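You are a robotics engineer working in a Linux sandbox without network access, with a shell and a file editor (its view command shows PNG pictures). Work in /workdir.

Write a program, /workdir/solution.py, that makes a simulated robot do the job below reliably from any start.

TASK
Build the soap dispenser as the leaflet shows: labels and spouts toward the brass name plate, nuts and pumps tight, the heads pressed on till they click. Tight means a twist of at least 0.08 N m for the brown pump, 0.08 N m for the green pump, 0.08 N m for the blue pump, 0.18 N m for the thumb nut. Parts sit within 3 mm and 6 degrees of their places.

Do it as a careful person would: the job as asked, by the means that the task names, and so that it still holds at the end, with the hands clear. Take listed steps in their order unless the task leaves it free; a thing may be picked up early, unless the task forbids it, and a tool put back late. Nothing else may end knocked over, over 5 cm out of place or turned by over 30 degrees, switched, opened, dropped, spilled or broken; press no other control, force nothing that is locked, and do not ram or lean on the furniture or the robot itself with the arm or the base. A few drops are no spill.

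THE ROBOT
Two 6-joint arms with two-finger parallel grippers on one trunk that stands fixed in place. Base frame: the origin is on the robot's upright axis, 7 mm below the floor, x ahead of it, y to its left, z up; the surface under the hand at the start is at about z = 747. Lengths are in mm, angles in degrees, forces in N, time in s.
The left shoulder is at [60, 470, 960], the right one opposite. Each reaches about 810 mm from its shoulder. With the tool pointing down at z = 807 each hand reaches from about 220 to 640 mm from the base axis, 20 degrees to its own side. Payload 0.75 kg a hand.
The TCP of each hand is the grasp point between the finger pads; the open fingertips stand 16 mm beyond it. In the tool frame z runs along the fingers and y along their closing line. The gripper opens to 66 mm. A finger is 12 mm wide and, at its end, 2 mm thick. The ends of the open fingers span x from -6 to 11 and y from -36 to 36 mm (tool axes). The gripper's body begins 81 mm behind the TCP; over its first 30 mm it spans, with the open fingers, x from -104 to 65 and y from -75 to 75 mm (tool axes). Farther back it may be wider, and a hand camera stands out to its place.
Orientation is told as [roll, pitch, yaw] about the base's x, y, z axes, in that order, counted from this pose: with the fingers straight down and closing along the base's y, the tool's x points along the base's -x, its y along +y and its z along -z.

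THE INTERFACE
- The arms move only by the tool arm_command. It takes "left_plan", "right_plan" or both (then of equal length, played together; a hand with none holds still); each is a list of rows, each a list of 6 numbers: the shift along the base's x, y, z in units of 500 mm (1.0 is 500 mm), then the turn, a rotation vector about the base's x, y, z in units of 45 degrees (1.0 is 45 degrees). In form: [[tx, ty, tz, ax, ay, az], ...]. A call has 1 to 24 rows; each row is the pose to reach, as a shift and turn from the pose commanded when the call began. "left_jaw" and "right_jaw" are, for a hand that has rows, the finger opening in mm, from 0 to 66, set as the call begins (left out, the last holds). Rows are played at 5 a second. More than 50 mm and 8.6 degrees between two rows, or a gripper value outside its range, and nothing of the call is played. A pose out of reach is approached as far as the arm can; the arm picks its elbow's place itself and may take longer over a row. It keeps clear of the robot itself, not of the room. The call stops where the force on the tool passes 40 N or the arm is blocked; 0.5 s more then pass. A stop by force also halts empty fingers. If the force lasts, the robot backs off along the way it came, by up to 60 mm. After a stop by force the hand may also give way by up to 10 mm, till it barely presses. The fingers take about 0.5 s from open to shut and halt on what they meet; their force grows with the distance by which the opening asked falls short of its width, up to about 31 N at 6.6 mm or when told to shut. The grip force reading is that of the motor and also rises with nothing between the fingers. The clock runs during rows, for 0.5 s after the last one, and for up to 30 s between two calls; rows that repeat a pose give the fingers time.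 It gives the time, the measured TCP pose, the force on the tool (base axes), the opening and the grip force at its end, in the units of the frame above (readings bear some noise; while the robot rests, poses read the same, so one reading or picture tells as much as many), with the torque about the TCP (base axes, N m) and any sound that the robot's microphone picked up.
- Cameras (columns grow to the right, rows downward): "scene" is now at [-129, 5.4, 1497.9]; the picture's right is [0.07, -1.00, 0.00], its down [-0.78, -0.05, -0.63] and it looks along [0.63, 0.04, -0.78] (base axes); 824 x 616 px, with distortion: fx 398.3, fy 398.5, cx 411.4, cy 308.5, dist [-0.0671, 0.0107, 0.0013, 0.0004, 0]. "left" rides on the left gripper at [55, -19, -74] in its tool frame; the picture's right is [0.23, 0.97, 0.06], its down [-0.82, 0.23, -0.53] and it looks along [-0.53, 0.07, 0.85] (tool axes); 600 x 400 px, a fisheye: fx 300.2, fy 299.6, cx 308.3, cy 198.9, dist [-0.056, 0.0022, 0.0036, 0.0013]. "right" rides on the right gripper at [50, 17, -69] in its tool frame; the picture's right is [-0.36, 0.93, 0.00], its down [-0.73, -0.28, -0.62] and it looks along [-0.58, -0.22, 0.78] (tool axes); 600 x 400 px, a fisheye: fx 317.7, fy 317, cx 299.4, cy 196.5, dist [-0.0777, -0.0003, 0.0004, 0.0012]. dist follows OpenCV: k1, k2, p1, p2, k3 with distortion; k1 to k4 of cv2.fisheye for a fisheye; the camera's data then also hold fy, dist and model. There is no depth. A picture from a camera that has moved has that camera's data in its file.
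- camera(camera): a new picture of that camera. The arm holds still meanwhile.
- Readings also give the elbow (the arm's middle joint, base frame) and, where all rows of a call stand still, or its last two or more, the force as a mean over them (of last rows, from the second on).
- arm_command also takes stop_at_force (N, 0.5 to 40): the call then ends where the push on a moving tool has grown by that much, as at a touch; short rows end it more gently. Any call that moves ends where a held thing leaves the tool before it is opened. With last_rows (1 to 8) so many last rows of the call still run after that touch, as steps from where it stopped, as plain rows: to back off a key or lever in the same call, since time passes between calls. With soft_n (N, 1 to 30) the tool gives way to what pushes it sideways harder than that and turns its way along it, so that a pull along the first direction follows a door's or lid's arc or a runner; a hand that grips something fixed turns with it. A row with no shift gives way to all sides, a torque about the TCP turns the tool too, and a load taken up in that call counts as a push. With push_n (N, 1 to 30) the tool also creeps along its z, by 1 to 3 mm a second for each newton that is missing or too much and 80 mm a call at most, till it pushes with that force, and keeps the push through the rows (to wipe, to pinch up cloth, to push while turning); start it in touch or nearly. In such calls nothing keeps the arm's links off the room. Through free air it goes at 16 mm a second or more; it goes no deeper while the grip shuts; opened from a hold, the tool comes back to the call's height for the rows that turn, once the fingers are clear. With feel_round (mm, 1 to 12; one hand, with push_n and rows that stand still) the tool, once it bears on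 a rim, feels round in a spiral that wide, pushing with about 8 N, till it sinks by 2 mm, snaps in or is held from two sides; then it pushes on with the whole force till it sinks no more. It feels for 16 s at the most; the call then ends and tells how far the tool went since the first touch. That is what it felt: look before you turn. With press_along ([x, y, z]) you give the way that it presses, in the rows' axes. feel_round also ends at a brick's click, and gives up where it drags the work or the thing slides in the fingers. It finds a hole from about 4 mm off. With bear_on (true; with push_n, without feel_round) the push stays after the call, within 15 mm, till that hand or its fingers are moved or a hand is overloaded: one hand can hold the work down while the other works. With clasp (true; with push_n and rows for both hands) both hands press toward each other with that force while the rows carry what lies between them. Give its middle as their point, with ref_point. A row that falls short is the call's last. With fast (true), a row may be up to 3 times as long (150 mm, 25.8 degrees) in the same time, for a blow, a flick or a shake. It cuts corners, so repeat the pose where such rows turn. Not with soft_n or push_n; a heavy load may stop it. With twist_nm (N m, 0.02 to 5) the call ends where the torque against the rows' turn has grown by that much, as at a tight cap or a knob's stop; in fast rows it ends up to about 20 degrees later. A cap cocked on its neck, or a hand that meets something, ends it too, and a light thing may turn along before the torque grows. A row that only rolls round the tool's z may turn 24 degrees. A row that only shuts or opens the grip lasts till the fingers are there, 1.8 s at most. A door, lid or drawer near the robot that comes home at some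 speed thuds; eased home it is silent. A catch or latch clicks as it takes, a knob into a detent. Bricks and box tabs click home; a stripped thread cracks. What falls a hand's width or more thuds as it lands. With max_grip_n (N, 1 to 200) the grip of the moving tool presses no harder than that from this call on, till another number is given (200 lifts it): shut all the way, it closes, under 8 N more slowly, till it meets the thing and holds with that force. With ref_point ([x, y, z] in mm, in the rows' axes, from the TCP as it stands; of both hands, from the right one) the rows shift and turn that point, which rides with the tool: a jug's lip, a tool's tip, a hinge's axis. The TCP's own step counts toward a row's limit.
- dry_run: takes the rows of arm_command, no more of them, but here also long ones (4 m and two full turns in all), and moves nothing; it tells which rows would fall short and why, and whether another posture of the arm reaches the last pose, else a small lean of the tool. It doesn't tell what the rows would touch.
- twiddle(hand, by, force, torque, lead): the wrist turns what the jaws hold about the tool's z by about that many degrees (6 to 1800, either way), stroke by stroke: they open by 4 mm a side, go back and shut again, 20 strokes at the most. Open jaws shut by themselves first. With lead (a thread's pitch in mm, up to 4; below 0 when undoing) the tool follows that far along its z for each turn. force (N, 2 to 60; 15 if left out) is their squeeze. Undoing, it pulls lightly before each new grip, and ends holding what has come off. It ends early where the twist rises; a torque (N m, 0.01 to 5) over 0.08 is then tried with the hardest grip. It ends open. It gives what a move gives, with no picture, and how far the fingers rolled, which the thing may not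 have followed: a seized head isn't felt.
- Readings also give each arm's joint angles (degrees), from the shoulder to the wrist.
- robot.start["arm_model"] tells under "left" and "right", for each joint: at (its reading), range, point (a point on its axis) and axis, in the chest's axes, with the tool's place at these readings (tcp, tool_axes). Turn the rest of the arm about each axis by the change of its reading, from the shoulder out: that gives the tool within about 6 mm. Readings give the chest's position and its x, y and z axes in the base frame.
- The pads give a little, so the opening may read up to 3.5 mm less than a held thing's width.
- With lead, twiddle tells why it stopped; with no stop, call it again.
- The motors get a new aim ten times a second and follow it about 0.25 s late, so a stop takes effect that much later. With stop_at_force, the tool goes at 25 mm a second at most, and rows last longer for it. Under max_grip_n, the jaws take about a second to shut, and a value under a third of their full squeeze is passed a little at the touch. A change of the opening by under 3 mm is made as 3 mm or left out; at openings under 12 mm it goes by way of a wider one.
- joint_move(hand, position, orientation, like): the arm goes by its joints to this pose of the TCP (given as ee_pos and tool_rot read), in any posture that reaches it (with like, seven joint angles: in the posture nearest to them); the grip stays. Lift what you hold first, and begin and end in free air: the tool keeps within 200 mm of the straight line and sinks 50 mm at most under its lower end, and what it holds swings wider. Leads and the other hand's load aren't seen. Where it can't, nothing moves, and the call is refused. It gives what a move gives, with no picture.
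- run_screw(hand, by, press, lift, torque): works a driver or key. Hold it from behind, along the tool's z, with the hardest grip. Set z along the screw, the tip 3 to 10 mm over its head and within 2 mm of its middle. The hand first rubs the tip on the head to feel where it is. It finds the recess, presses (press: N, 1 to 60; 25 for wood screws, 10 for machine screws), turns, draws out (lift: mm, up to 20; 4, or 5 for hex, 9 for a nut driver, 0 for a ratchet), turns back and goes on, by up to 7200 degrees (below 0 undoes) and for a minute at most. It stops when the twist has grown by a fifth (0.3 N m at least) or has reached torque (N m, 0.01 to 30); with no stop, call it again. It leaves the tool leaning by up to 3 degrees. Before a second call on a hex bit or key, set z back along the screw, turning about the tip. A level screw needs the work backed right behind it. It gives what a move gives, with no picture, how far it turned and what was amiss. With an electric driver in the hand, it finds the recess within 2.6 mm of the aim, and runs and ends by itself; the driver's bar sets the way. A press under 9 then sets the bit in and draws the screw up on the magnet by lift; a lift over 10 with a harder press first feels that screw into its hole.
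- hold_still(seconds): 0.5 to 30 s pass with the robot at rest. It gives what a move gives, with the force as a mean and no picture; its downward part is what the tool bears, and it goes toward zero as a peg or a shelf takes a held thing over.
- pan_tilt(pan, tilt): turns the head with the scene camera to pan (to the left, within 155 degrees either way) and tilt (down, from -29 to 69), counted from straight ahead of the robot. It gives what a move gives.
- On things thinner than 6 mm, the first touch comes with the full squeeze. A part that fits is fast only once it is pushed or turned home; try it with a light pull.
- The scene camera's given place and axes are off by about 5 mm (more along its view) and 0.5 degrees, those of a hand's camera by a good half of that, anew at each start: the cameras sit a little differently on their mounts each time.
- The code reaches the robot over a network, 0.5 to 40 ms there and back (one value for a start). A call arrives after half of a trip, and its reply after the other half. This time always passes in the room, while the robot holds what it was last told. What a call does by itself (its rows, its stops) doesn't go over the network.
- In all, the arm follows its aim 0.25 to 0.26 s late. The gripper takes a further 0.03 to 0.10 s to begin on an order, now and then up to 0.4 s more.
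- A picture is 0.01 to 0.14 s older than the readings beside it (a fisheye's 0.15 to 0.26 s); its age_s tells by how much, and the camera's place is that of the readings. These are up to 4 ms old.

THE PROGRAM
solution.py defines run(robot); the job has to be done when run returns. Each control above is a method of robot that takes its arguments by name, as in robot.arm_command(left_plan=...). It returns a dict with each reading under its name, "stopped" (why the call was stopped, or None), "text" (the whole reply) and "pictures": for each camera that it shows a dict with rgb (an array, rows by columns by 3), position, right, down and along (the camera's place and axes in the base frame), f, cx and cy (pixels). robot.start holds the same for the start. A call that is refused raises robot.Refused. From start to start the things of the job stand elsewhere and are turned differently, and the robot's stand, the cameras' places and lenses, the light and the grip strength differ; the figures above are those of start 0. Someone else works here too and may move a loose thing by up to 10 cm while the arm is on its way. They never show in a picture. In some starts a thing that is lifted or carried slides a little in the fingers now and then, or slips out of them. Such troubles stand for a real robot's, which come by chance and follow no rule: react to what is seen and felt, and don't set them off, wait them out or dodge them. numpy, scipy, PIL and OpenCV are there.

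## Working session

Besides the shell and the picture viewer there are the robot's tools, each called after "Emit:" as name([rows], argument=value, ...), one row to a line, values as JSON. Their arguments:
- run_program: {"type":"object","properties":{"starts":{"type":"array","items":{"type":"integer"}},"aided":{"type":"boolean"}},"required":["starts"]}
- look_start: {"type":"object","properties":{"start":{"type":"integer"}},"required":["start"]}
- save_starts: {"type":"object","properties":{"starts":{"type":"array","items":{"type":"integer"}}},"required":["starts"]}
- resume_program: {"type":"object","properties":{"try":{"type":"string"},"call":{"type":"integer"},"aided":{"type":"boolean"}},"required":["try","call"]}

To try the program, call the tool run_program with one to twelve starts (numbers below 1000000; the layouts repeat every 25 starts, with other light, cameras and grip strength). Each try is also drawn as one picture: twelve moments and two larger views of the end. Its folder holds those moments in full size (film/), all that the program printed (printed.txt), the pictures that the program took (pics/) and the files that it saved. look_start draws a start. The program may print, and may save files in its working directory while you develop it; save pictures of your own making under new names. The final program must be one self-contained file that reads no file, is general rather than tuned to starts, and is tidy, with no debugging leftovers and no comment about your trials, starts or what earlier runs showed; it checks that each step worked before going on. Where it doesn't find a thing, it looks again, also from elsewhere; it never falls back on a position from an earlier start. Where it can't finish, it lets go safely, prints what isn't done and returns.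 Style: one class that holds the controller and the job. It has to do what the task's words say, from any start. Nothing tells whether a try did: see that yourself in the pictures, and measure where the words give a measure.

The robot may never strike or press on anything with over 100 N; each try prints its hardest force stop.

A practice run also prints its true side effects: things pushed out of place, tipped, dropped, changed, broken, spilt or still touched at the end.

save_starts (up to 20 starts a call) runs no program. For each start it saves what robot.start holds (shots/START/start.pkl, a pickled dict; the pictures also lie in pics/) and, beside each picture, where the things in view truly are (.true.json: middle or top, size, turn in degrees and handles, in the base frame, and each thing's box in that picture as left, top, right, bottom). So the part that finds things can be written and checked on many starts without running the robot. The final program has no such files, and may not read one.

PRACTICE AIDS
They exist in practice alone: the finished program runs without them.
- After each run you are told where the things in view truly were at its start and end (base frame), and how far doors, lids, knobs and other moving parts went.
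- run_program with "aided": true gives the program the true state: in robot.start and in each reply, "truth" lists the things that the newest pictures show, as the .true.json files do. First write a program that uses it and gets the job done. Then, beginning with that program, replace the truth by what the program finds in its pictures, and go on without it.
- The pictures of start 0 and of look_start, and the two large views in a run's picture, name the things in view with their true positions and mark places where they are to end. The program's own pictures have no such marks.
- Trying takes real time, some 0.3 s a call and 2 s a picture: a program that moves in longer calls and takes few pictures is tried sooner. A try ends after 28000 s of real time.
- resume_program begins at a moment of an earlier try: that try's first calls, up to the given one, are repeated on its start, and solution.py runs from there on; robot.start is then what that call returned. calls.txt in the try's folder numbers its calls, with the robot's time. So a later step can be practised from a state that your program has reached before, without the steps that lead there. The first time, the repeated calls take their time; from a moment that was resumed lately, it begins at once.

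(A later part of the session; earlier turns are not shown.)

```bash
cd /workdir && cat src/60_moving.py src/65_finding.py
```

```text
    # Moving. Paths are lists of joint angles as the arm reads them.

    def solve(self, arm, poses):
        return inverse(invert(arm.root.pose) @ poses @ invert(arm.slack.pose)) - arm.bias

    def obstacles(self, *but):
        """The solids of the room and of the things in it. The table's top comes first."""
        return np.concatenate([placed(TABLE_TOP, self.table.pose), self.fixtures]
                              + [self.solids(thing) for thing in without(self.known(), but)
                                 if not thing.hand])

    def balls(self, arm, jaw=0):
        """The balls of a hand and its load."""
        load = hull(arm.load, arm.load.pose) if arm.load else np.zeros((0, 4))
        return np.r_[hand_balls(max(jaw, self.opening(arm))), load]

    def room(self, arm, path, balls, solids):
        """The free distance round the forearm and the hand's balls, at each posture."""
        elbow, wrist, tool = forward(path + arm.bias)
        forearm = carry(arm.root.pose, np.linspace(wrist, elbow, 5, axis=-2))
        points = np.concatenate([carry(arm.root.pose @ tool, balls[:, :3]), forearm], -2)
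        return np.min(clearance(solids, points) - np.r_[balls[:, 3], [40] * 5], -1)

    def band(self, arm, joints):
        return friction(joints)[0] * arm.stiction

    def play(self, arm, path, jaw=None, force=None, **options):
        """Runs a path and tells whether it was stopped.

        The rows aim past each joint's dead band, and past its give under the force.
        """
        start, lag, plan = commanded(arm.joints, arm.lag), arm.lag, [np.zeros(6)]
        for before, joints in zip([arm.joints, *path], path):
            band = self.band(arm, joints)
            moves = abs(joints - before) > 0.02
            lag = np.where(moves, np.sign(joints - before) * band, np.clip(lag, -band, band))
            if force is not None:
                lag = give(joints, force)
            step = gap(commanded(joints, lag), start)
            count = int(max(length((step - plan[-1]).reshape(2, 3)) / (47, 8.1))) + 1
            plan += list(np.linspace(plan[-1], step, count + 1)[1:])
        if jaw is not None:
            options[f"{arm.name}_jaw"] = float(jaw)
        return self.send(arm, plan[1:], path[-1] + lag, **options)

    def send(self, arm, steps, aim, **options):
        """Plays steps from the commanded pose, which end with the joints aimed at these angles."""
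        plan = np.array([*steps[:23], steps[:24][-1]]) / np.repeat([500, 45], 3)
        reply = self.call("arm_command", **{f"{arm.name}_plan": plan.tolist()}, **options)
        stopped = bool(reply["stopped"]) or "out of reach" in reply["text"] or len(steps) > 24
        arm.lag = -friction(arm.joints)[1] * bool(reply["stopped"]) if stopped else aim - arm.joints
        return stopped

    def roll(self, arm, angle, pace=23, pitch=0, **options):
        """Turns the wrist alone to an angle, following a thread. Tells whether it was stopped."""
        start, by = commanded(arm.joints, arm.lag), angle - arm.joints[5] - arm.lag[5]
        step = np.r_[start[:3, 2] * pitch / 360, start[:3, 2]] * by
        aim = inverse(nudge(start, step)) - friction(arm.joints)[1]
        steps = np.linspace(0 * step, step, int(abs(by) / pace) + 2)[1:]
        return self.send(arm, steps, aim, **options)

    def swing(self, arm, path, jaw=None):
        """Runs a path through free air. What the joints fall short shows their friction."""
        before = arm.lag / self.band(arm, arm.joints)
        if self.play(arm, path, jaw):
            raise RuntimeError(f"the {arm.name} arm was stopped: {self.reading['stopped']}")
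        if self.reading[f"{arm.name}_force"][2] > 15:
            raise RuntimeError(f"the {arm.name} hand has come down on something")
        band, short = self.band(arm, arm.joints), path[-1] - arm.joints
        change = (arm.lag - short) / band - np.clip(before, -1, 1)
        if length(path[-1] - path[0]) < 15 and abs(before[1]) < 1.5:
            learnt = 0.5 * short * change / (change ** 2 + 1) / np.maximum(band, 0.5)
            arm.stiction = np.clip(arm.stiction * np.exp(np.clip(learnt, -0.2, 0.2)), 0.6, 2.2)
        arm.lag = np.clip(arm.lag, -band, band)

    def stay(self, arm, rows=1, **options):
        """Holds the commanded pose, while the fingers or a push do their work."""
        options[f"{arm.name}_plan"] = [[0.0] * 6] * rows
        return self.call("arm_command", **options)

    def jaw(self, arm, opening, **options):
        self.stay(arm, 3, **{f"{arm.name}_jaw": float(opening)}, **options)

    def push(self, arm, joints, force):
        self.play(arm, [joints] * 3, force=-Z * force)

    def line(self, arm, goal, pace=20, excess=8):
        """A straight path to a tool pose, with so many mm to a row."""
        step = gap(goal, self.tool(arm))
        count = int(np.clip(max(length(step[:3]) / pace, length(step[3:]) / 5) + 1, 1, 20))
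        path = self.solve(arm, nudge(self.tool(arm), np.linspace(0 * step, step, count + 1)[1:]))
        if headroom(path).min() < -excess:
            raise RuntimeError(f"the {arm.name} hand can't reach its goal")
        return path

    def glide(self, arm, goal, pace=20):
        self.swing(arm, self.line(arm, goal, pace))

    def trim(self, arm, goal, tip=ROOM):
        """Corrects a small sideways miss of a point of the tool without the sticky shoulder."""
        joints, weights = arm.joints + arm.bias, np.array([1, 1, 0.2, 0.7, 0.7, 1.5])
        here = self.tool(arm) @ tip
        rates = leverage(arm.root.pose, forward(joints)[2], here[:3, 3]) @ jacobian(joints)
        rates = rates * weights[:, None] * (1, 0, 1, 1, 1, 1)
        step = np.linalg.solve(rates.T @ rates + 0.3 * np.eye(6),
                               rates.T @ (gap(goal @ tip, here) * weights))
        self.swing(arm, [arm.joints + step * (abs(step) > 0.02)])

    def settle(self, arm, goal, tolerance=1.0, pace=20):
        """Brings the tool to a pose in free air, creeping up on it against the friction."""
        for _ in range(6):
            miss = gap(goal, self.tool(arm))
            if abs(miss[2]) > 1 + tolerance or length(miss) > 5:
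                self.glide(arm, goal, pace)
            elif max(length(miss[:2]), length(miss[3:])) > tolerance:
                self.trim(arm, goal)
            else:
                break

    def route(self, arm, goal, jaw):
        """A path to a posture that keeps the arm and its load clear of everything."""
        balls, solids, ends = self.balls(arm, jaw), self.obstacles(), np.array([arm.joints, goal])
        spare, best, found = self.room(arm, ends, balls, solids), None, 0
        for attempt in range(300):
            raising = self.random.uniform(0, min(4 * attempt, 40), (2, 1))
            vias = ends + raising * (0, -1, 0.3, 0, 0.7, 0)
            vias += self.random.normal(0, min(attempt / 6, 15), (2, 6)) * (0.5, 0, 1, 0.5, 0.7, 1)
            path = through(np.r_[ends[:1], np.clip(vias, LOWEST, HIGHEST), ends[1:]])
            places = forward(refined(path, 3))[2][:, :3, 3]
            needed = np.min(spare[:, None] - 2 + length(places - places[[0, -1], None]) / 5, 0)
            lack = np.max(np.minimum(needed, 35) - self.room(arm, refined(path, 3), balls, solids))
            cost = len(path) + 10 * max(lack, 0)
            if not best or cost < best.cost:
                best = Record(path=path, cost=cost, lack=lack)
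            found += lack <= 0
            if found > 3 or (found and not attempt):
                break
        if best.lack > 8:
            raise RuntimeError(f"no free way for the {arm.name} hand")
        return refined(best.path, 2 if arm.load is self.stand else 1)[1:]

    def travel(self, arm, goal, jaw=None):
        """Takes an arm to a posture, after parking the other one."""
        for other in self.arms:
            if other is not arm and not other.parked:
                self.park(other)
        arm.parked = False
        self.follow_route(arm, goal, jaw)

    def follow_route(self, arm, goal, jaw):
        path, arm.haven = self.route(arm, goal, jaw or 0), None
        for piece in np.array_split(path, len(path) // 17 + 1):
            self.swing(arm, piece, jaw)
        arm.haven = self.tool(arm)[:3, 3]

    def retreat(self, arm):
        """Takes a hand straight back to where its last travel ended."""
        tool = self.tool(arm)
        if arm.haven is not None and length(arm.haven - tool[:3, 3]) > 10:
            self.swing(arm, self.line(arm, shift(arm.haven - tool[:3, 3]) @ tool, 12, excess=13))

    def park(self, arm):
        side = np.sign(arm.shoulder[1, 3])
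        self.follow_route(arm, inverse(shift((200, 50 * side, 100)) @ DOWN), None)
        arm.parked = True

    # Finding things

    def inspect(self, points, normals, weights, arm=None, distance=(200, 340), choices=40):
        """Looks from where a hand's camera best sees these points of a surface."""
        count, solids, options = 600, self.obstacles(), []
        astray = any(not thing.trust for thing in (self.base, self.stand, *self.bottles))
        lowest = self.table.pose[2, 3] + max(self.ceiling, 150 * astray)
        for arm in [arm] if arm else self.arms:
            targets = self.random.choice(points, count, p=weights / weights.sum())
            lean, tilt, spin = self.random.uniform((-35, -15, -150), (35, 70, 150), (count, 3)).T
            poses = (turn(Z, heading(targets - arm.shoulder[:3, 3])) @ turn(X, lean)
                     @ turn(Y, -tilt) @ DOWN @ turn(Z, spin))
            eyes = poses @ arm.camera.pose @ shift(Z * self.random.uniform(*distance, (count, 1)))
            poses = shift(targets - eyes[:, :3, 3]) @ poses
            path, balls = self.solve(arm, poses), self.balls(arm)
            fine = (headroom(path) > 8) & (poses[:, 2, 3] > lowest)
            path, poses = path[fine][:choices], poses[fine][:choices]
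            if not len(path):
                continue
            for joints, pose, room in zip(path, poses, self.room(arm, path, balls, solids)):
                arm.view.pose = pose @ arm.camera.pose
                screens = np.r_[solids, placed(arm.fingers.shape.solids, pose)]
                gain = weights @ sight(arm.view, screens, points, normals) * (room > 30)
                effort = 1 + length(joints - arm.joints) / 600 + 0.3 * arm.parked
                options.append(Record(arm=arm, joints=joints, worth=gain / effort))
        best = max(options, key=lambda option: option.worth, default=None)
        if best and best.worth > 0:
            self.travel(best.arm, best.joints)
            self.look(best.arm)

    def overview(self):
        for arm in self.arms:
            if not arm.parked:
                self.park(arm)
        self.look()

    def scan(self, weights, arm=None, choices=40):
        """Looks at the table where it hasn't been seen well."""
        weights = weights * (self.unseen + 1e-3) * (self.bare > -0.3) + 1e-9
        chosen = self.random.choice(len(weights), 500, p=weights / weights.sum())
        points = carry(self.table.pose, self.cells[chosen] + 10 * Z)
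        self.inspect(points, Z, np.ones(len(points)), arm, choices=choices)

    def survey(self):
        """Finds everything, and teaches the filter each arm's errors from a few postures."""
        self.call("pan_tilt", pan=0, tilt=52)
        self.overview()
        for arm in self.arms:
            for _ in range(6):
                points = np.array([thing.pose[:3, 3] + 40 * Z for thing in self.known()
                                   if thing.trust] + [(400, 0, 800)])
                self.inspect(points, Z, np.exp(-length(points - arm.shoulder[:3, 3]) / 300), arm,
                             (240, 380), choices=4)
                self.ceiling -= 8
        for thing in self.things[1:]:
            self.find(thing)
        self.ceiling, self.home = 70, self.stand.pose
        self.fixtures = np.r_[self.fixtures, placed(BAR_REST, self.bar.pose)]

    def examine(self, thing, paints=range(BLUE + 1)):
        """Takes a close look at a thing, or at its faces with these paints."""
        skin = moved(thing.shape, self.pose(thing)).skin
        skin = thinned(shape(skin=[skin[np.isin(skin[:, 7], paints)]]), 150).skin
        size = length(np.ptp(skin[:, :3], axis=0))
        self.inspect(skin[:, :3] + 2 * skin[:, 3:6], skin[:, 3:6], skin[:, 6],
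                     distance=(130 + size / 2, 280 + size / 2))

    def find(self, thing):
        """Looks for a thing till it is beyond doubt: where it was, then ever farther off and
        in ever stranger stances."""
        if thing.found and not thing.trust:
            self.unseen[:] = 1
        for attempt in range(24):
            if thing.trust > SURE - attempt / 200:
                break
            thing.upset = max(thing.upset, min(attempt // (2 if thing.found else 8), 2))
            if thing.trust and attempt % 3 < 2:
                self.examine(thing)
            elif attempt % 6 == 2:
                self.overview()
            else:
                centre = thing.pose[:2, 3] if thing.found else (420, 0)
                radius = 100 + 40 * attempt if thing.found else 600
                self.scan(np.exp(-(length(self.cells[:, :2] - centre) / radius) ** 2))
        else:
            raise LookupError(f"the {thing.name} is nowhere to be seen")
        if thing.round and abs(thing.pose[2, 2]) < 0.9:
            thing.pose = thing.pose @ turn(Z, heading(-thing.pose[2]))

    def read_mark(self, thing):
        """Finds a thing and its mark, and tells whether it is sure which way round it is."""
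        for attempt in range(7):
            self.find(thing)
            lead = thing.votes[0] - thing.votes[1:].max(initial=0 if attempt < 3 else -np.inf)
            matters = thing.upset if thing.round else slant(thing.pose[:3, 2]) < 30
            if not (thing.mark and matters) or lead > (20 if thing.round else 100):
                return True
            self.examine(thing, [thing.mark] + [thing.paint] * thing.round)
        return False
```

```bash
cd /workdir && cat src/70_handling.py
```

```text
    # Planning moves

    def table_edge(self):
        """The outline of the bare table that has been seen, as an upright solid."""
        bare = np.uint8(self.bare > 0.3).reshape(len(set(self.cells[:, 0])), -1)
        bare = cv2.morphologyEx(bare, cv2.MORPH_OPEN, np.ones((5, 5)), borderValue=0)
        return np.insert(ConvexHull(self.cells[bare.ravel() > 0, :2]).equations, 2, 0, 1)[None]

    def effort(self, arm, tools):
        tilt = slant(-tools[..., :3, 2])
        return strain(self.solve(arm, tools)) + np.where(tilt > 76, np.inf, (tilt / 50) ** 2)

    def takings(self, arm, thing, grips, others):
        """Grips on a thing where the hand fits in, and their costs: the easiest and some more."""
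        tools = self.pose(thing) @ np.array([grip.pose for grip in grips])
        costs = self.effort(arm, tools) + [grip.cost for grip in grips]
        jaws = np.array([grip.jaw for grip in grips]) * np.isfinite(costs)
        solids = np.r_[others, self.solids(thing)]
        for jaw in set(jaws) - {0}:
            room = self.room(arm, self.solve(arm, tools[jaws == jaw]), hand_balls(jaw), solids)
            costs[jaws == jaw] += np.where(room < 0, np.inf, np.exp(-abs(room)))
        costs += self.random.uniform(0, 0.2 + self.mishaps, len(grips))
        usable = np.argsort(costs)[:np.isfinite(costs).sum()]
        usable = np.r_[usable[:40], self.random.permutation(usable[40:])[:40]]
        return [grips[index] for index in usable], costs[usable]

    def access(self, thing, others):
        """The cost of the easiest way to take a thing from among these solids."""
        best = np.inf
        for arm in self.arms:
            for grip, cost in zip(*self.takings(arm, thing, thing.grips, others)):
                way = cost + 1.5 < best and self.way(arm, thing, thing.pose, grip, others, 0)
                best = min(best, cost + way.risk) if way else best
        return best

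    def way(self, arm, thing, pose, grip, others, rise):
        """The shifts that lead out from a grip on a thing at this pose, and their risk.

        With a rise, the thing is in the dispenser and the way leads that far straight up.
        """
        tool, balls = pose @ grip.pose, hand_balls(grip.jaw)
        solids = others if thing.hand else np.r_[others, placed(thing.shape.solids, pose)]
        if self.room(arm, self.solve(arm, tool[None]), balls, solids)[0] < 0:
            return None
        flat = [unit(axis * (1, 1, 0)) for axis in (-tool[:3, 2], pose[:3, 2], -pose[:3, 2])]
        direct = [70 * Z, -80 * tool[:3, 2]] + [130 * pose[:3, 2]] * int(0.2 < pose[2, 2] < 0.98)
        outs, ways = direct + [size * axis for size in (70, 150) for axis in flat], []
        for rank, out in enumerate([rise * Z] if rise else outs):
            shifts = np.outer((0, 0.12, 0.3, 0.5, 0.75, 1), out)
            if rank >= len(direct):
                shifts = shifts[[0, 1, 2, 3, 5, 5]] + np.outer((0, 12, 12, 12, 12, 60), Z)
            path = self.solve(arm, shift(shifts) @ tool)
            if headroom(path).min() < 0:
                continue
            room = self.room(arm, path, balls, solids[1:])
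            if not rise:
                track = refined(np.r_[shifts, shifts[-1:] + 45 * Z], 4)
                load = clearance(others[1:], hull(thing, pose)[:, :3] + track[:, None]).min(-1)
                load += np.where(length(track) < 20, 3, -3)
                room = np.minimum(room, load[1:].reshape(-1, 4).min(-1))
            if room.min() > 0 and room[-1] > 4:
                ways.append(Record(shifts=shifts, risk=rank / 5 + 3 * np.exp(-room / 3).max()))
                if room.min() > 4:
                    break
        return min(ways, key=lambda way: way.risk, default=None)

    def plan(self, thing, goals, grips, costs=0, rise=0, keep_off=()):
        """The easiest move of a thing to one of the goals: an arm, a grip and both ways."""
        others, moves = self.obstacles(thing), []
        crowded = np.concatenate([others, *keep_off])
        for arm in [thing.hand] if thing.hand else self.arms:
            if thing.hand:
                usable = [altered(arm.grip, pose=invert(thing.pose))]
                taking, ways_in = 0, {0: Record(risk=0)}
            else:
                (usable, taking), ways_in = self.takings(arm, thing, grips, others), {}
            poses = np.reshape([grip.pose for grip in usable], (-1, 4, 4))
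            totals = (taking + self.effort(arm, goals[:, None] @ poses)
                      + np.reshape(costs, (-1, 1)) + 0.2 * arm.parked)
            trials = np.zeros(len(goals))
            for row, column in zip(*np.unravel_index(np.argsort(totals, None), totals.shape)):
                total, grip = totals[row, column], usable[column]
                if trials.sum() > 200 or total + 0.3 >= min([move.cost for move in moves] + [np.inf]):
                    break
                if trials[row] > 3 + 400 / len(goals):
                    continue
                if column not in ways_in:
                    ways_in[column] = self.way(arm, thing, self.pose(thing), grip, others,
                                               thing.mounted and thing.fitting.rise)
                way_in = ways_in[column]
                way_out = way_in and self.way(arm, thing, goals[row], grip, crowded, rise)
                trials[row] += 20 if way_out else bool(way_in)
                if way_out:
                    moves.append(Record(arm=arm, grip=grip, goal=goals[row], way_in=way_in,
                                        way_out=way_out, cost=total + way_in.risk + way_out.risk))
        return min(moves, key=lambda move: move.cost, default=None)

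    def seats(self, thing):
        """The poses on the base where a part may go and no other one is."""
        taken = [other.seat[:3, 3] for other in self.parts if other.mounted and other is not thing]
        return np.concatenate([shift(place) @ thing.fitting.spins for place in thing.places
                               if all(length(spot - place) > 5 for spot in taken)])

    def free_spots(self, thing, rests, keep_off):
        """Resting poses on bare table, and their costs for being near other things or the edge."""
        cells = self.cells[(self.bare > 0.3) & (self.cells[:, 0] < 620)
                           & (abs(self.cells[:, 1]) < 580)]
        spots = (self.table.pose @ shift(self.random.choice(cells, 2500))
                 @ turn(Z, self.random.uniform(0, 360, 2500)) @ self.random.choice(rests, 2500))
        points = carry(spots, hull(thing, ROOM)[:, :3])
        margin = -clearance(self.table_edge(), points).max(-1) - (45 if thing.round else 30)
        solids = np.concatenate([self.obstacles(thing)[1:], *keep_off])
        shadows = points * (1, 1, 0) + carry(self.table.pose, 6 * Z)
        room = np.minimum(clearance(solids, shadows), clearance(solids, points)).min(-1)
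        fine = (room > 20) & (margin > 0)
        return spots[fine], 3 * np.exp(-room[fine] / 30) + 4 * np.exp(-margin[fine] / 30)

    def plan_mount(self, thing):
        """The move that takes a part to its seat, or the stand back to its place."""
        if not thing.fitting:
            return self.plan(thing, self.home[None], thing.grips)
        return self.plan(thing, self.site @ self.seats(thing),
                         [grip for grip in thing.grips if grip.final], rise=thing.fitting.rise)

    def onward(self, thing, poses, site):
        """Each arm's effort to mount a part from each of these poses, by its reach alone."""
        tools = np.array([grip.pose for grip in thing.grips if grip.final])
        seats, efforts = site @ self.seats(thing)[:, None] @ tools, []
        for arm in self.arms:
            mounting = np.maximum(*[self.effort(arm, shift(Z * height) @ seats)
                                    for height in (0, thing.fitting.rise)]).min(0)
            best = np.argsort(mounting + self.random.uniform(0, 2, len(tools)))[:60]
            taking = self.effort(arm, poses[:, None] @ tools[best])
            efforts.append(np.min(taking + mounting[best], -1))
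        return np.array(efforts)

    def plan_relay(self, thing, rests, waiting):
        """A move to a free spot away from the waiting things; if possible, one to mount from."""
        keep_off = self.reserved + [self.solids(other, 40) for other in waiting]
        spots, costs = self.free_spots(thing, rests, keep_off + [placed(STAND_PLACE, self.home)])
        costs += length(spots[:, :3, 3] - self.pose(thing)[:3, 3]) / 500
        costs += self.random.uniform(0, 0.5, len(costs))
        onward = self.onward(thing, spots, self.site) if thing.fitting else 0 * costs[None]
        astray, moves = 12 + length(spots[:, :2, 3] - (330, 0)) / 40, []
        for _ in range(8):
            move = self.plan(thing, spots, thing.grips, costs + np.minimum(onward.min(0), astray),
                             keep_off=keep_off)
            if not move:
                break
            if self.plan_mount(altered(thing, pose=move.goal, hand=None, mounted=False)):
                return move
            moves.append(move)
            spacing = length(spots[:, :3, 3] - move.goal[:3, 3])
            costs += 2 * (spacing < 50)
            onward[onward[:, spacing < 1].min(1).argmin()] += 2
        return moves[self.random.integers(len(moves))] if moves else None

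    def plan_tug(self, thing):
        """A drag of a badly placed part into the open and toward an arm."""
        steps = np.concatenate([circle(24) * size for size in (35, 80)])
        tracks = shift(np.linspace(0 * steps, steps, 8, axis=1)) @ thing.pose
        points = carry(tracks, hull(thing, ROOM)[:, :3])
        room = np.minimum(clearance(self.obstacles(thing)[1:], points),
                          -clearance(self.table_edge(), points)).min(-1)
        span = np.min([length(points[:, -1].mean(1) - arm.shoulder[:3, 3]) for arm in self.arms], 0)
        costs = abs(span - 480) / 25 + 8 * np.exp(-room[:, -1] / 30)
        free = room.min(-1) > np.minimum(room[:, 0] - 1, 8)
        return self.plan(thing, tracks[free, -1], pinches(thing), costs[free])

    # Picking up and putting down

    def confirm(self, arm, thing, planned):
        """Looks whether a thing still is where a move was planned for."""
        self.look(arm)
        if not thing.trust or max(departure(thing, self.pose(thing), planned)) > 15:
            raise RuntimeError(f"the {thing.name} isn't where it was")

    def shut(self, arm, thing):
        self.jaw(arm, 0)
        if abs(self.opening(arm) + 1 - arm.grip.width) > arm.grip.leeway:
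            thing.trust, thing.fit, thing.upset = 0, 0, max(thing.upset, 1)
            raise RuntimeError(f"the grip missed the {thing.name}")

    def grasp(self, thing, move):
        """Closes a hand on a thing, and tells the thing's pose in it."""
        arm, grip, shifts, planned = move.arm, move.grip, move.way_in.shifts, self.pose(thing)
        self.note("move", thing, arm, move.cost, move.goal[:3, 3], grip.width,
                  slant(-(planned @ grip.pose)[:3, 2]), shifts[-1])
        arm.grip = grip
        self.travel(arm, self.solve(arm, shift(shifts[-1]) @ planned @ grip.pose), grip.jaw)
        self.confirm(arm, thing, planned)
        path = self.solve(arm, shift(shifts) @ self.pose(thing) @ grip.pose)
        if self.room(arm, path, self.balls(arm), self.obstacles(thing)[1:]).min() < -4:
            raise RuntimeError(f"something has come in the way to the {thing.name}")
        if length(shifts[-1] * (1, 1, 0)) > 60:
            self.swing(arm, through([arm.joints, path[-2]]))
        self.settle(arm, shift(shifts[2]) @ self.pose(thing) @ grip.pose, 2)
        self.confirm(arm, thing, planned)
        self.settle(arm, self.pose(thing) @ grip.pose, 1.0, 8)
        held = invert(self.tool(arm)) @ self.pose(thing)
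        self.shut(arm, thing)
        self.note("gripped", thing, self.opening(arm), gap(held, invert(grip.pose)))
        return shift(-Y * carry(held @ grip.pose, 11 * Z)) @ held

    def pick(self, thing, move):
        arm, held = move.arm, self.grasp(thing, move)
        self.assume(thing, held, (0.8, 0.3, 0.8, 0.7, 1, 0.7), hand=arm)
        arm.load, arm.sighted, start = thing, None, self.tool(arm)
        for offset in move.way_in.shifts[[1, -2, -1]]:
            self.glide(arm, shift(offset) @ start, 12)
        self.look(arm)

    def holding(self, arm, pose):
        """The tool pose that brings the arm's load to this pose."""
        return pose @ invert(arm.load.pose)

    def release(self, arm, pose, sigma, under):
        thing, arm.load = arm.load, None
        thing.upset = int(under is self.table and thing.upset > 0)
        self.assume(thing, pose, sigma, under=under)
        self.let_go(arm)

    def let_go(self, arm):
        self.jaw(arm, arm.grip.jaw)
        self.retreat(arm)
        self.look(arm)

    def relay(self, thing, move):
        """Carries a thing to another place on the table."""
        arm, shifts = move.arm, move.way_out.shifts
        if not thing.hand:
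            self.pick(thing, move)
        self.travel(arm, self.solve(arm, self.holding(arm, shift(shifts[-1]) @ move.goal)))
        self.look(arm)
        self.settle(arm, self.holding(arm, shift(shifts[1]) @ move.goal), 2)
        self.play(arm, self.line(arm, self.holding(arm, shift(-Z) @ move.goal), 3))
        self.push(arm, arm.joints, 0)
        self.jaw(arm, self.opening(arm) + 4)
        thing.trust = 0
        rest = self.table.pose @ grounded(thing.shape, invert(self.table.pose) @ move.goal)
        self.release(arm, rest, (3, 3, 0.3, 0.2, 0.2, 5), self.table)

    def pull(self, thing, move):
        """Drags a thing along the table, as hard as that takes."""
        arm, aim = move.arm, move.goal @ invert(self.grasp(thing, move))
        ahead = unit(gap(aim, self.tool(arm))[:3] * (1, 1, 0))
        for force in range(5 * (thing is self.base), 22, 4):
            if gap(aim, self.tool(arm))[:3] @ ahead > 4:
                self.play(arm, self.line(arm, aim, 5) + give(arm.joints, force * ahead))
        self.push(arm, arm.joints, 0)
        thing.pose, thing.trust = shift(gap(self.tool(arm), aim)[:3] * (1, 1, 0)) @ move.goal, 0
        self.loosen(thing, (4, 4, 0, 0, 0, 3))
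        arm.haven = self.tool(arm)[:3, 3] + move.way_out.shifts[-1]
        self.let_go(arm)

    def set_aside(self, thing, *waiting):
        """Moves a thing to a free spot. A neighbour that keeps the hand off it goes first.

        What can't be set down in its usual stance is laid on its side, or else dragged.
        """
        for attempt in range(9 if thing.fitting else 5):
            self.find(thing)
            taken = thing if attempt < 5 else altered(thing, grips=pinches(thing))
            if blocker := len(waiting) < 2 and attempt % 5 < 2 and self.blocker(taken, waiting):
                self.set_aside(blocker, thing, *waiting)
            elif move := self.plan_relay(thing, thing.rests[:3 if attempt > 2 else 1], waiting):
                return self.relay(thing, move)
            elif move := attempt > 4 and self.plan_tug(thing):
                return self.pull(thing, move)
        raise RuntimeError(f"the {thing.name} can't be moved")

    def put_down(self, thing):
        """Frees a hand of its load: in its usual stance, on its side, or at last as it hangs."""
        hanging = grounded(thing.shape, shift(-self.pose(thing)[None, :3, 3]) @ self.pose(thing))
        for rests in (thing.rests[:1], thing.rests, hanging):
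            for height in (0, 6, 12):
                if move := self.plan_relay(thing, shift(Z * height) @ rests, ()):
                    return self.relay(thing, move)
                thing.upset = 1
        raise RuntimeError(f"the {thing.name} can't be put down")

    def loose_parts(self):
        return [part for part in self.parts if not (part.mounted or part.hand or part is self.bar)]

    def distance(self, thing, solids):
        return clearance(solids, hull(thing, self.pose(thing))[:, :3]).min()

    def blocker(self, thing, waiting):
        """The neighbour that keeps the hands off a thing, if any. The stand is the last resort."""
        cost = min(self.access(thing, self.obstacles(thing)), 15)
        movable = self.loose_parts() + [self.stand] * int(cost + 2 * self.mishaps > 9)
        others = sorted(without(movable, (thing, *waiting)),
                        key=lambda other: self.distance(thing, self.solids(other)))[:5]
        for gone in [[other] for other in others] + [others[:count] for count in range(2, 6)]:
            if cost > 3.5 and gone and self.access(thing, self.obstacles(thing, *gone)) < cost - 2.5:
                return gone[-1]
        return None

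    def restore_stand(self):
        """Puts the pump stand back if it has been moved."""
        for _ in range(5):
            self.find(self.stand)
            if length(gap(self.stand.pose, self.home)) < 22:
                return
            if move := self.plan_mount(self.stand):
                self.relay(self.stand, move)
            else:
                self.set_aside(self.stand)
        raise RuntimeError("the pump stand isn't back in its place")
```

```bash
cd /workdir && cat src/80_job.py
```

```text
    # Bringing the base within reach. The hands have to come straight down on it.

    def stretch(self, poses):
        """The longest span from shoulder to wrist that the work takes, for each pose of the base."""
        wrists = carry(poses, np.r_[grid(POCKETS, [0], [230]), grid(POSTS, [0], [190])] + Z * HAND)
        return np.min([length(wrists - arm.root.pose[:3, 3]) for arm in self.arms], 0).max(-1)

    def dragged(self, handle, step):
        """The poses that the base trails through when a point on its long axis is pulled."""
        track = [self.base.pose @ shift(X * handle)]
        for _ in range(6):
            swerve = np.cross(track[-1][:3, 0] * handle, step) / (handle ** 2 + GYRATION ** 2)
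            track.append(nudge(track[-1], np.r_[step, np.degrees(swerve)] / 6))
        return track @ shift(-X * handle)

    def in_way(self, thing, track):
        gaps = clearance(FINISHED, carry(invert(track), hull(thing, thing.pose)[:, :3])).min(-1)
        return gaps.min() < min(16, gaps[0] - 3)

    def hindrance(self, thing, solids):
        """The cost of taking a thing past these solids and the room's own."""
        return self.access(thing, np.r_[self.obstacles(*self.things[1:]), solids])

    def stuck(self):
        """The parts that can't be cleared away while the base stands where it does."""
        return [self.bar] + [part for part in self.loose_parts()
                             if self.hindrance(part, self.solids(self.base, 3)) > 9]

    def choose_drag(self):
        """The easiest drag of the base to where it leaves room for everything else."""
        drags = grid(range(-300, 301, 15), range(-300, 301, 15), [0], (0, *POSTS))
        fixed, stuck = self.obstacles(self.base, *self.loose_parts())[1:], self.stuck()
        corners, top, best = hull(self.base, ROOM)[:, :3], self.table_edge(), Record(cost=np.inf)
        wanted = [thing for thing in stuck if self.hindrance(thing, self.deck) < 15]
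        for *step, handle in drags[np.argsort(length(drags[:, :3]))]:
            track = self.dragged(handle, step)
            stretch, points = self.stretch(track[-1]), carry(track, corners)
            cost = any(step) + length(step) / 100 + max(stretch - 575, 0) / 12
            if cost >= best.cost or stretch > (588 if any(step) else 594):
                continue
            room = clearance(fixed, points).min(-1)
            overhang = np.mean(clearance(top, points) > CELL / 2, -1)
            if (room.min() < min(14, room[0] - 3) or overhang[-1] > max(overhang[0], 0.25)
                    or any(self.in_way(thing, track) for thing in stuck + [self.stand])):
                continue
            cost += any(step) * (3 * np.exp(-room[-1] / 20) + 6 * overhang[-1])
            cost += sum(self.in_way(part, track) for part in self.loose_parts())
            if cost < best.cost:
                cost += sum(min(self.onward(part, part.pose[None], track[-1]).min(), 8) * weight
                            for part, weight in zip(self.parts, (0.08, 0.08, 0.08, 0.5)))
            if cost < best.cost and all(self.hindrance(thing, placed(FINISHED, track[-1], 3)) < 15
                                        for thing in wanted):
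                best = Record(handle=handle, step=np.array(step), track=track, cost=cost)
        if best.cost == np.inf:
            raise RuntimeError("there is no place within reach for the base")
        return best

    def clear_way(self, track):
        """Moves the parts that the base would run into, or that it or the stand would wall in."""
        walls = np.r_[placed(FINISHED, self.site, 3), placed(self.stand.shape.solids, self.home, 3)]
        self.reserved = [placed(FINISHED, pose) for pose in track] + [placed(FINISHED, self.site, 15)]
        for part in without(self.loose_parts(), self.stuck()):
            if self.in_way(part, track) or self.hindrance(part, walls) > 5:
                self.set_aside(part)
        self.restore_stand()

    def slide(self, drag):
        """Drags the base, which is too heavy to lift, a stretch toward its site."""
        base, step = self.base, drag.step / np.ceil(length(drag.step) / 100)
        goal = self.dragged(drag.handle, step)[-1]
        grips = [grip for grip in base.grips if abs(grip.pose[0, 3] - drag.handle) < 55]
        move = self.plan(base, goal[None], grips)
        if move:
            self.pull(base, move)
        elif blocker := self.blocker(altered(base, grips=grips), ()):
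            self.set_aside(blocker, base)
        else:
            raise RuntimeError("no hand gets at the base")

    def place_base(self):
        for _ in range(10):
            self.read_mark(self.base)
            drag = self.choose_drag()
            self.site = drag.track[-1]
            self.note("site", drag.handle, drag.step, drag.cost, self.stretch(self.base.pose))
            self.clear_way(drag.track)
            if not drag.step.any():
                return
            self.slide(drag)
        raise RuntimeError("the base doesn't come within reach")

    # Mounting a part

    def target(self, thing, height=0):
        """The pose this high over a part's seat, in line with the part that carries it."""
        seat = thing.seat.copy()
        if thing.support:
            level = seat[2, 3] - thing.support.seat[2, 3]
            seat[:2, 3] = carry(thing.support.pose, Z * level)[:2]
        return self.base.pose @ shift(Z * height) @ seat

    def miss(self, thing, tip=ROOM):
        return gap(self.pose(thing) @ tip, self.target(thing) @ tip)

    def lead(self, thing, gate, offset=0):
        """How far a part's worst point is beside a gate, and how high above it."""
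        misses = np.array([self.miss(thing, tip)[:3] - offset for tip in gate.tips])
        return length(misses[:, :2]).max(), misses[:, 2].max() - gate.entry

    def fetch(self, thing):
        """Brings a part over its seat, by way of other spots if no single grip can do that."""
        for _ in range(5):
            if not self.read_mark(self.base):
                raise LookupError("the name plate can't be made out")
            sure = self.read_mark(thing)
            self.site = self.base.pose
            move = sure and self.plan_mount(thing)
            if move:
                arm, thing.seat = move.arm, invert(self.site) @ move.goal
                self.pick(thing, move)
                over = self.holding(arm, self.target(thing, thing.fitting.rise))
                self.check_hold(arm)
                self.travel(arm, self.solve(arm, over))
                self.confirm(arm, self.base, self.site)
                return arm
            self.set_aside(thing)
        raise RuntimeError(f"no grip brings the {thing.name} to its place")

    def check_hold(self, arm):
        thing = arm.load
        stray = gap(invert(thing.pose) @ shift(11 * Z), arm.grip.pose @ shift(11 * Z))
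        if length(stray * (1, 1, 0.6, 0.5, 0.5, 0.2)) > thing.fitting.slip or not thing.trust:
            self.note("stray", stray)
            raise RuntimeError(f"the {thing.name} has slid in the fingers")

    def line_up(self, arm, gate, offset):
        """Brings the load down to a gate in shrinking steps, looking after each one."""
        def goal(height):
            return self.holding(arm, shift(offset) @ self.target(thing, gate.entry + height))
        thing = arm.load
        if self.miss(thing)[2] > gate.entry + 20:
            self.settle(arm, goal(20), 3, 10)
        for _ in range(9):
            self.look(arm)
            self.check_hold(arm)
            sideways, height = self.lead(thing, gate, offset)
            self.note("line", np.r_[sideways, height], self.miss(thing, gate.tips.mean(0)))
            if height < -3 or (height < 5.5 and sideways < gate.tolerance):
                return
            if height < 4:
                self.trim(arm, goal(height), thing.pose @ gate.tips.mean(0))
            else:
                self.glide(arm, goal(max(0.55 * height, 2.5)), 3)

    def lower(self, arm, height, offset=0 * Z):
        goal = self.holding(arm, shift(offset) @ self.target(arm.load, height))
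        return self.play(arm, self.line(arm, goal, 2))

    def sink(self, arm, gate, offset):
        """Lowers the load into a gate, and tells whether it went in.

        A head takes a light push. A nut hardly sinks, but its thread may seize it with a jerk.
        """
        thing = arm.load
        stopped = self.lower(arm, gate.entry - gate.depth, offset)
        if thing.kind == "head":
            self.press(arm, thing, (12, 15))
        if thing.fast or (thing.kind == "nut" and stopped):
            return True
        self.look(arm)
        sideways, height = self.lead(thing, gate)
        self.note("sunk", np.r_[sideways, height], self.miss(thing), self.reading[f"{arm.name}_force"])
        if thing.kind == "nut" and sideways < 1.6:
            return height < 2
        return (height < -gate.depth / 2 and sideways < 3 + 2 * gate.tolerance
                and length(self.miss(thing)[3:5]) < 9)

    def press(self, arm, thing, forces):
        """Pushes a head down ever harder till it clicks. Tells whether it gave way instead."""
        joints, start = arm.joints, self.tool(arm)
        for force in forces:
            self.push(arm, joints, force)
            self.note("push", force, self.reading[f"{arm.name}_force"], self.tool(arm)[:3, 3])
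            gone = length(gap(self.tool(arm), start)[:3]) > 11
            if thing.fast or gone:
                break
        self.push(arm, arm.joints, 0)
        return gone and not thing.fast

    def draw_back(self, arm, gate):
        """Lifts the load out of a gate, and tells whether it came. A caught nut doesn't."""
        before, nut = self.tool(arm), arm.load.kind == "nut"
        lift = 11 if nut else 8 + max(gate.entry - self.miss(arm.load)[2], 0)
        self.play(arm, self.line(arm, shift(lift * Z) @ before, 3))
        self.note("pulled", gap(self.tool(arm), before), self.reading[f"{arm.name}_force"])
        caught = nut and length(gap(self.tool(arm), before)[:3] * (0.7, 0.7, 1)) < 3.5
        if caught:
            self.push(arm, arm.joints, 0)
        return not caught

    def mount(self, thing):
        """Puts a part on its seat. Further tries vary the aim where the camera is least sure."""
        arm = self.fetch(thing)
        away = unit(gap(self.pose(thing), self.tool(arm) @ arm.camera.pose)[:3] * (1, 1, 0))
        for gate in thing.fitting.gates:
            for distance in (0, 0, 1.2, -1.2, 2.4, -2.4):
                offset = distance * (away + self.random.normal(0, 0.3) * np.cross(Z, away))
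                self.line_up(arm, gate, offset)
                if self.sink(arm, gate, offset) or not self.draw_back(arm, gate):
                    break
            else:
                raise RuntimeError(f"the {thing.name} won't go in")
        if gate.depth > 5:
            self.lower(arm, thing.fitting.rest)
        self.leave(arm)

    def leave(self, arm, doubt=1):
        """Lets go of a part in its place."""
        thing = arm.load
        rest = invert(self.base.pose) @ self.target(thing, thing.fitting.rest * (not thing.fast))
        self.jolt(1)
        self.release(arm, rest, doubt * np.array([1, 1, 1, 0.5, 0.5, 5]), self.base)

    # Fastening a part

    def over(self, arm, thing, level):
        """The tool pose, at its present roll, with the pads on a part's axis at this level."""
        axis = self.target(thing) @ shift(Z * (level + 11))
        axis[:2, 3] = carry(self.pose(thing), 8 * Z)[:2]
        return axis @ turn(Z, heading((invert(axis) @ self.tool(arm))[:3, 1]) - 90) @ DOWN

    def come_over(self, thing, jaw):
        """Brings the handier arm upright over a mounted part."""
        tool = self.target(thing, 75) @ DOWN
        postures = [np.r_[self.solve(arm, tool)[:5], 0] for arm in self.arms]
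        choice = np.argmin(strain(np.array(postures)) + [arm.parked / 2 for arm in self.arms])
        arm, joints = self.arms[choice], postures[choice]
        arm.grip, joints[5] = thing.grips[0], arm.joints[5]
        self.travel(arm, joints, jaw)
        self.confirm(arm, thing, self.pose(thing))
        return arm

    def twist(self, arm):
        return -np.dot(self.reading[f"{arm.name}_wrist_torque"], self.read_tool(arm.name)[:3, 2])

    def torque_up(self, arm, torque):
        """Turns on in small steps, well past the torque or till the part begins to roll out of
        the fingers, and tells the highest twist."""
        twists, opening = [0], max(self.opening(arm), arm.grip.width - 2.5)
        while (len(twists) < 22 and arm.joints[5] < 172 and self.opening(arm) > opening - 1
               and np.mean(twists[-2:]) < torque + 0.11):
            self.roll(arm, arm.joints[5] + arm.lag[5] + 1.5, 2)
            twists.append(self.twist(arm))
        self.note("twists", (1000 * np.array(twists)).astype(int), arm.joints[5])
        self.jolt(2)
        return np.convolve(twists, (0.5, 0.5)).max()

    def tighten(self, thing):
        """Screws a nut or pump down stroke by stroke, till it is tight.

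        Once it is snug, it is taken nearer the middle of the pads, off the wrist's axis.
        """
        fitting, arm = thing.fitting, self.come_over(thing, thing.grips[0].jaw)
        height, twist = np.clip(self.miss(thing)[2], 0, fitting.rest), 0
        self.settle(arm, self.over(arm, thing, height + 28), 2)
        for _ in range(int(1.5 * fitting.rest / fitting.pitch) + 3):
            self.roll(arm, -STROKE)
            self.confirm(arm, thing, self.pose(thing))
            height = np.clip(self.miss(thing)[2], 0, fitting.rest)
            aside = shift(-2.5 * X * (twist > 0.12))
            self.settle(arm, self.over(arm, thing, height + 8.5) @ aside, 1, 4)
            self.shut(arm, thing)
            self.push(arm, arm.joints, 4)
            start = arm.joints[5]
            stopped = twist > 0.12 or self.roll(arm, STROKE, 14, fitting.pitch, twist_nm=0.1)
            self.note("stroke", height, arm.joints[5], stopped, self.miss(thing), self.opening(arm))
            sunk = min(height, fitting.pitch * (arm.joints[5] - start) / 360)
            thing.pose = shift(-Z * sunk) @ thing.pose
            self.loosen(thing, (0.3, 0.3, 0.6 * fitting.pitch, 0, 0, 0))
            self.jolt(0.5)
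            twist = self.torque_up(arm, fitting.torque) if stopped else 0
            thing.fast = twist > fitting.torque + 0.07
            if thing.fast:
                return self.let_go(arm)
            self.jaw(arm, arm.grip.jaw)
        raise RuntimeError(f"the {thing.name} doesn't come tight")

    def press_home(self, thing):
        """Presses a stiff head on with the shut fingertips."""
        arm = self.come_over(thing, 30)
        for level in (55, 45):
            self.settle(arm, self.over(arm, thing, level) @ shift(-3.6 * X), 1, 5)
            self.look(arm)
        self.jaw(arm, 6)
        self.play(arm, self.line(arm, self.over(arm, thing, 30) @ shift(-3.6 * X), 2))
        if self.press(arm, thing, range(12, 41, 4)):
            self.lose(thing)
        self.loosen(thing, (0.5, 0.5, 8, 1, 1, 2))
        self.jolt(2)
        self.retreat(arm)
        self.let_go(arm)
        if not thing.fast:
            raise RuntimeError(f"the {thing.name} didn't click")

    def straighten(self, thing):
        """Turns a head on its stem till the spout points toward the name plate."""
        arm = self.come_over(thing, thing.grips[0].jaw)
        askew = heading((invert(self.pose(thing)) @ self.tool(arm))[:3, 1])
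        self.roll(arm, (arm.joints[5] + askew + 90) % 180 - 90)
        for level in (45, 30):
            self.settle(arm, self.over(arm, thing, level), 2)
            self.confirm(arm, thing, self.pose(thing))
        self.settle(arm, self.over(arm, thing, 9), 1, 4)
        self.shut(arm, thing)
        start = arm.joints[5]
        self.roll(arm, np.clip(start + self.miss(thing)[5], -STROKE, STROKE), 5)
        thing.pose = thing.pose @ turn(Z, start - arm.joints[5])
        self.loosen(thing, self.freedom(thing))
        self.let_go(arm)

    def present(self, thing):
        """Whether a mounted part is still there. One that didn't show is looked at anew."""
        fits = [thing.fit]
        while len(fits) < 5 and thing.fit <= GOOD_FIT:
            self.examine(thing)
            fits.append(thing.fit)
        thing.trust = max(thing.trust, *fits) if max(fits) > POOR_FIT + 0.1 else 0
        return thing.trust > 0

    def seated(self, thing):
        distance, angle = departure(thing, self.pose(thing), self.target(thing, 1))
        self.note("seated", thing, self.miss(thing), int(100 * thing.fit), int(100 * thing.trust))
        return distance < 3 + thing.fast and angle < 6

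    def install(self, thing):
        self.current = thing
        self.find(self.base)
        if self.stretch(self.base.pose) > 599:
            self.place_base()
        if thing.mounted and not self.present(thing):
            self.lose(thing)
        in_place = self.engaged if thing.fitting.rest else self.seated
        if not thing.mounted or not (thing.fast or in_place(thing)):
            self.mount(thing)
        if thing.fitting.pitch and not thing.fast:
            self.tighten(thing)
        elif thing.kind == "head" and not thing.fast:
            self.press_home(thing)
        for _ in range(3):
            if thing.kind == "head" and self.present(thing) and abs(self.miss(thing)[5]) > 2.5:
                self.straighten(thing)
        thing.done = self.present(thing) and self.seated(thing)
        if not thing.done:
            self.loosen(thing, 2 * self.freedom(thing))
            self.examine(thing)
            thing.done = self.present(thing) and self.seated(thing)
        if not thing.done and not (thing.fast and thing.trust):
            raise RuntimeError(f"the {thing.name} doesn't sit in its place")

    # The job

    def lose(self, thing):
        """Takes a thing to have fallen, and to lie somewhere below where it was."""
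        place = shift(self.pose(thing)[:3, 3] * (1, 1, 0))
        self.assume(thing, self.table.pose @ place @ thing.rests[0], (30, 30, 1, 1, 1, 15),
                    under=self.table)
        thing.trust, thing.upset, thing.fast = 0, 1, False
        thing.votes[:] = 0

    def engaged(self, thing):
        """Whether a part is down on its seat, where a thread may have caught it."""
        miss = self.miss(thing)
        return thing.fitting and length(miss[:2]) < 5 and miss[2] < thing.fitting.rest + 4

    def recover(self):
        """Gets the hands free and clear after a mishap."""
        for arm in self.arms:
            if arm.grip and (arm.load or not arm.parked):
                thing = arm.load
                self.push(arm, arm.joints, 0)
                self.jolt(3)
                empty = self.opening(arm) < 4.5
                if thing and empty and length(self.miss(thing)[:2]) > 12:
                    self.lose(thing)
                    arm.load = None
                elif thing and (empty or self.engaged(thing)):
                    self.leave(arm, 3)
                if not arm.load:
                    self.jaw(arm, arm.grip.jaw)
                self.retreat(arm)
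                self.look(arm)
                if arm.load:
                    self.put_down(arm.load)

    def attempt(self, step, *arguments):
        """Does a step, starting it afresh after a mishap, and tells whether it worked."""
        for self.mishaps in range(9):
            try:
                if self.mishaps:
                    self.recover()
                step(*arguments)
                return True
            except (RuntimeError, LookupError, ValueError, self.robot.Refused) as trouble:
                print(f"Trouble: {trouble}")
                self.note("trouble")
        return False

    def build(self):
        if (self.home is not None or self.attempt(self.survey)) and (
                any(part.mounted for part in self.parts) or self.attempt(self.place_base)):
            for part in self.parts:
                if part.done:
                    continue
                self.note("begin", part)
                if not self.attempt(self.install, part):
                    break
        for step in (self.recover, self.overview, self.restore_stand, self.overview):
            self.attempt(step)
        missing = [part.name for part in self.parts if not part.done]
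        print("Not done: " + ", ".join(missing) if missing else "The dispenser is built.")


def run(robot):
    Dispenser(robot).build()
```

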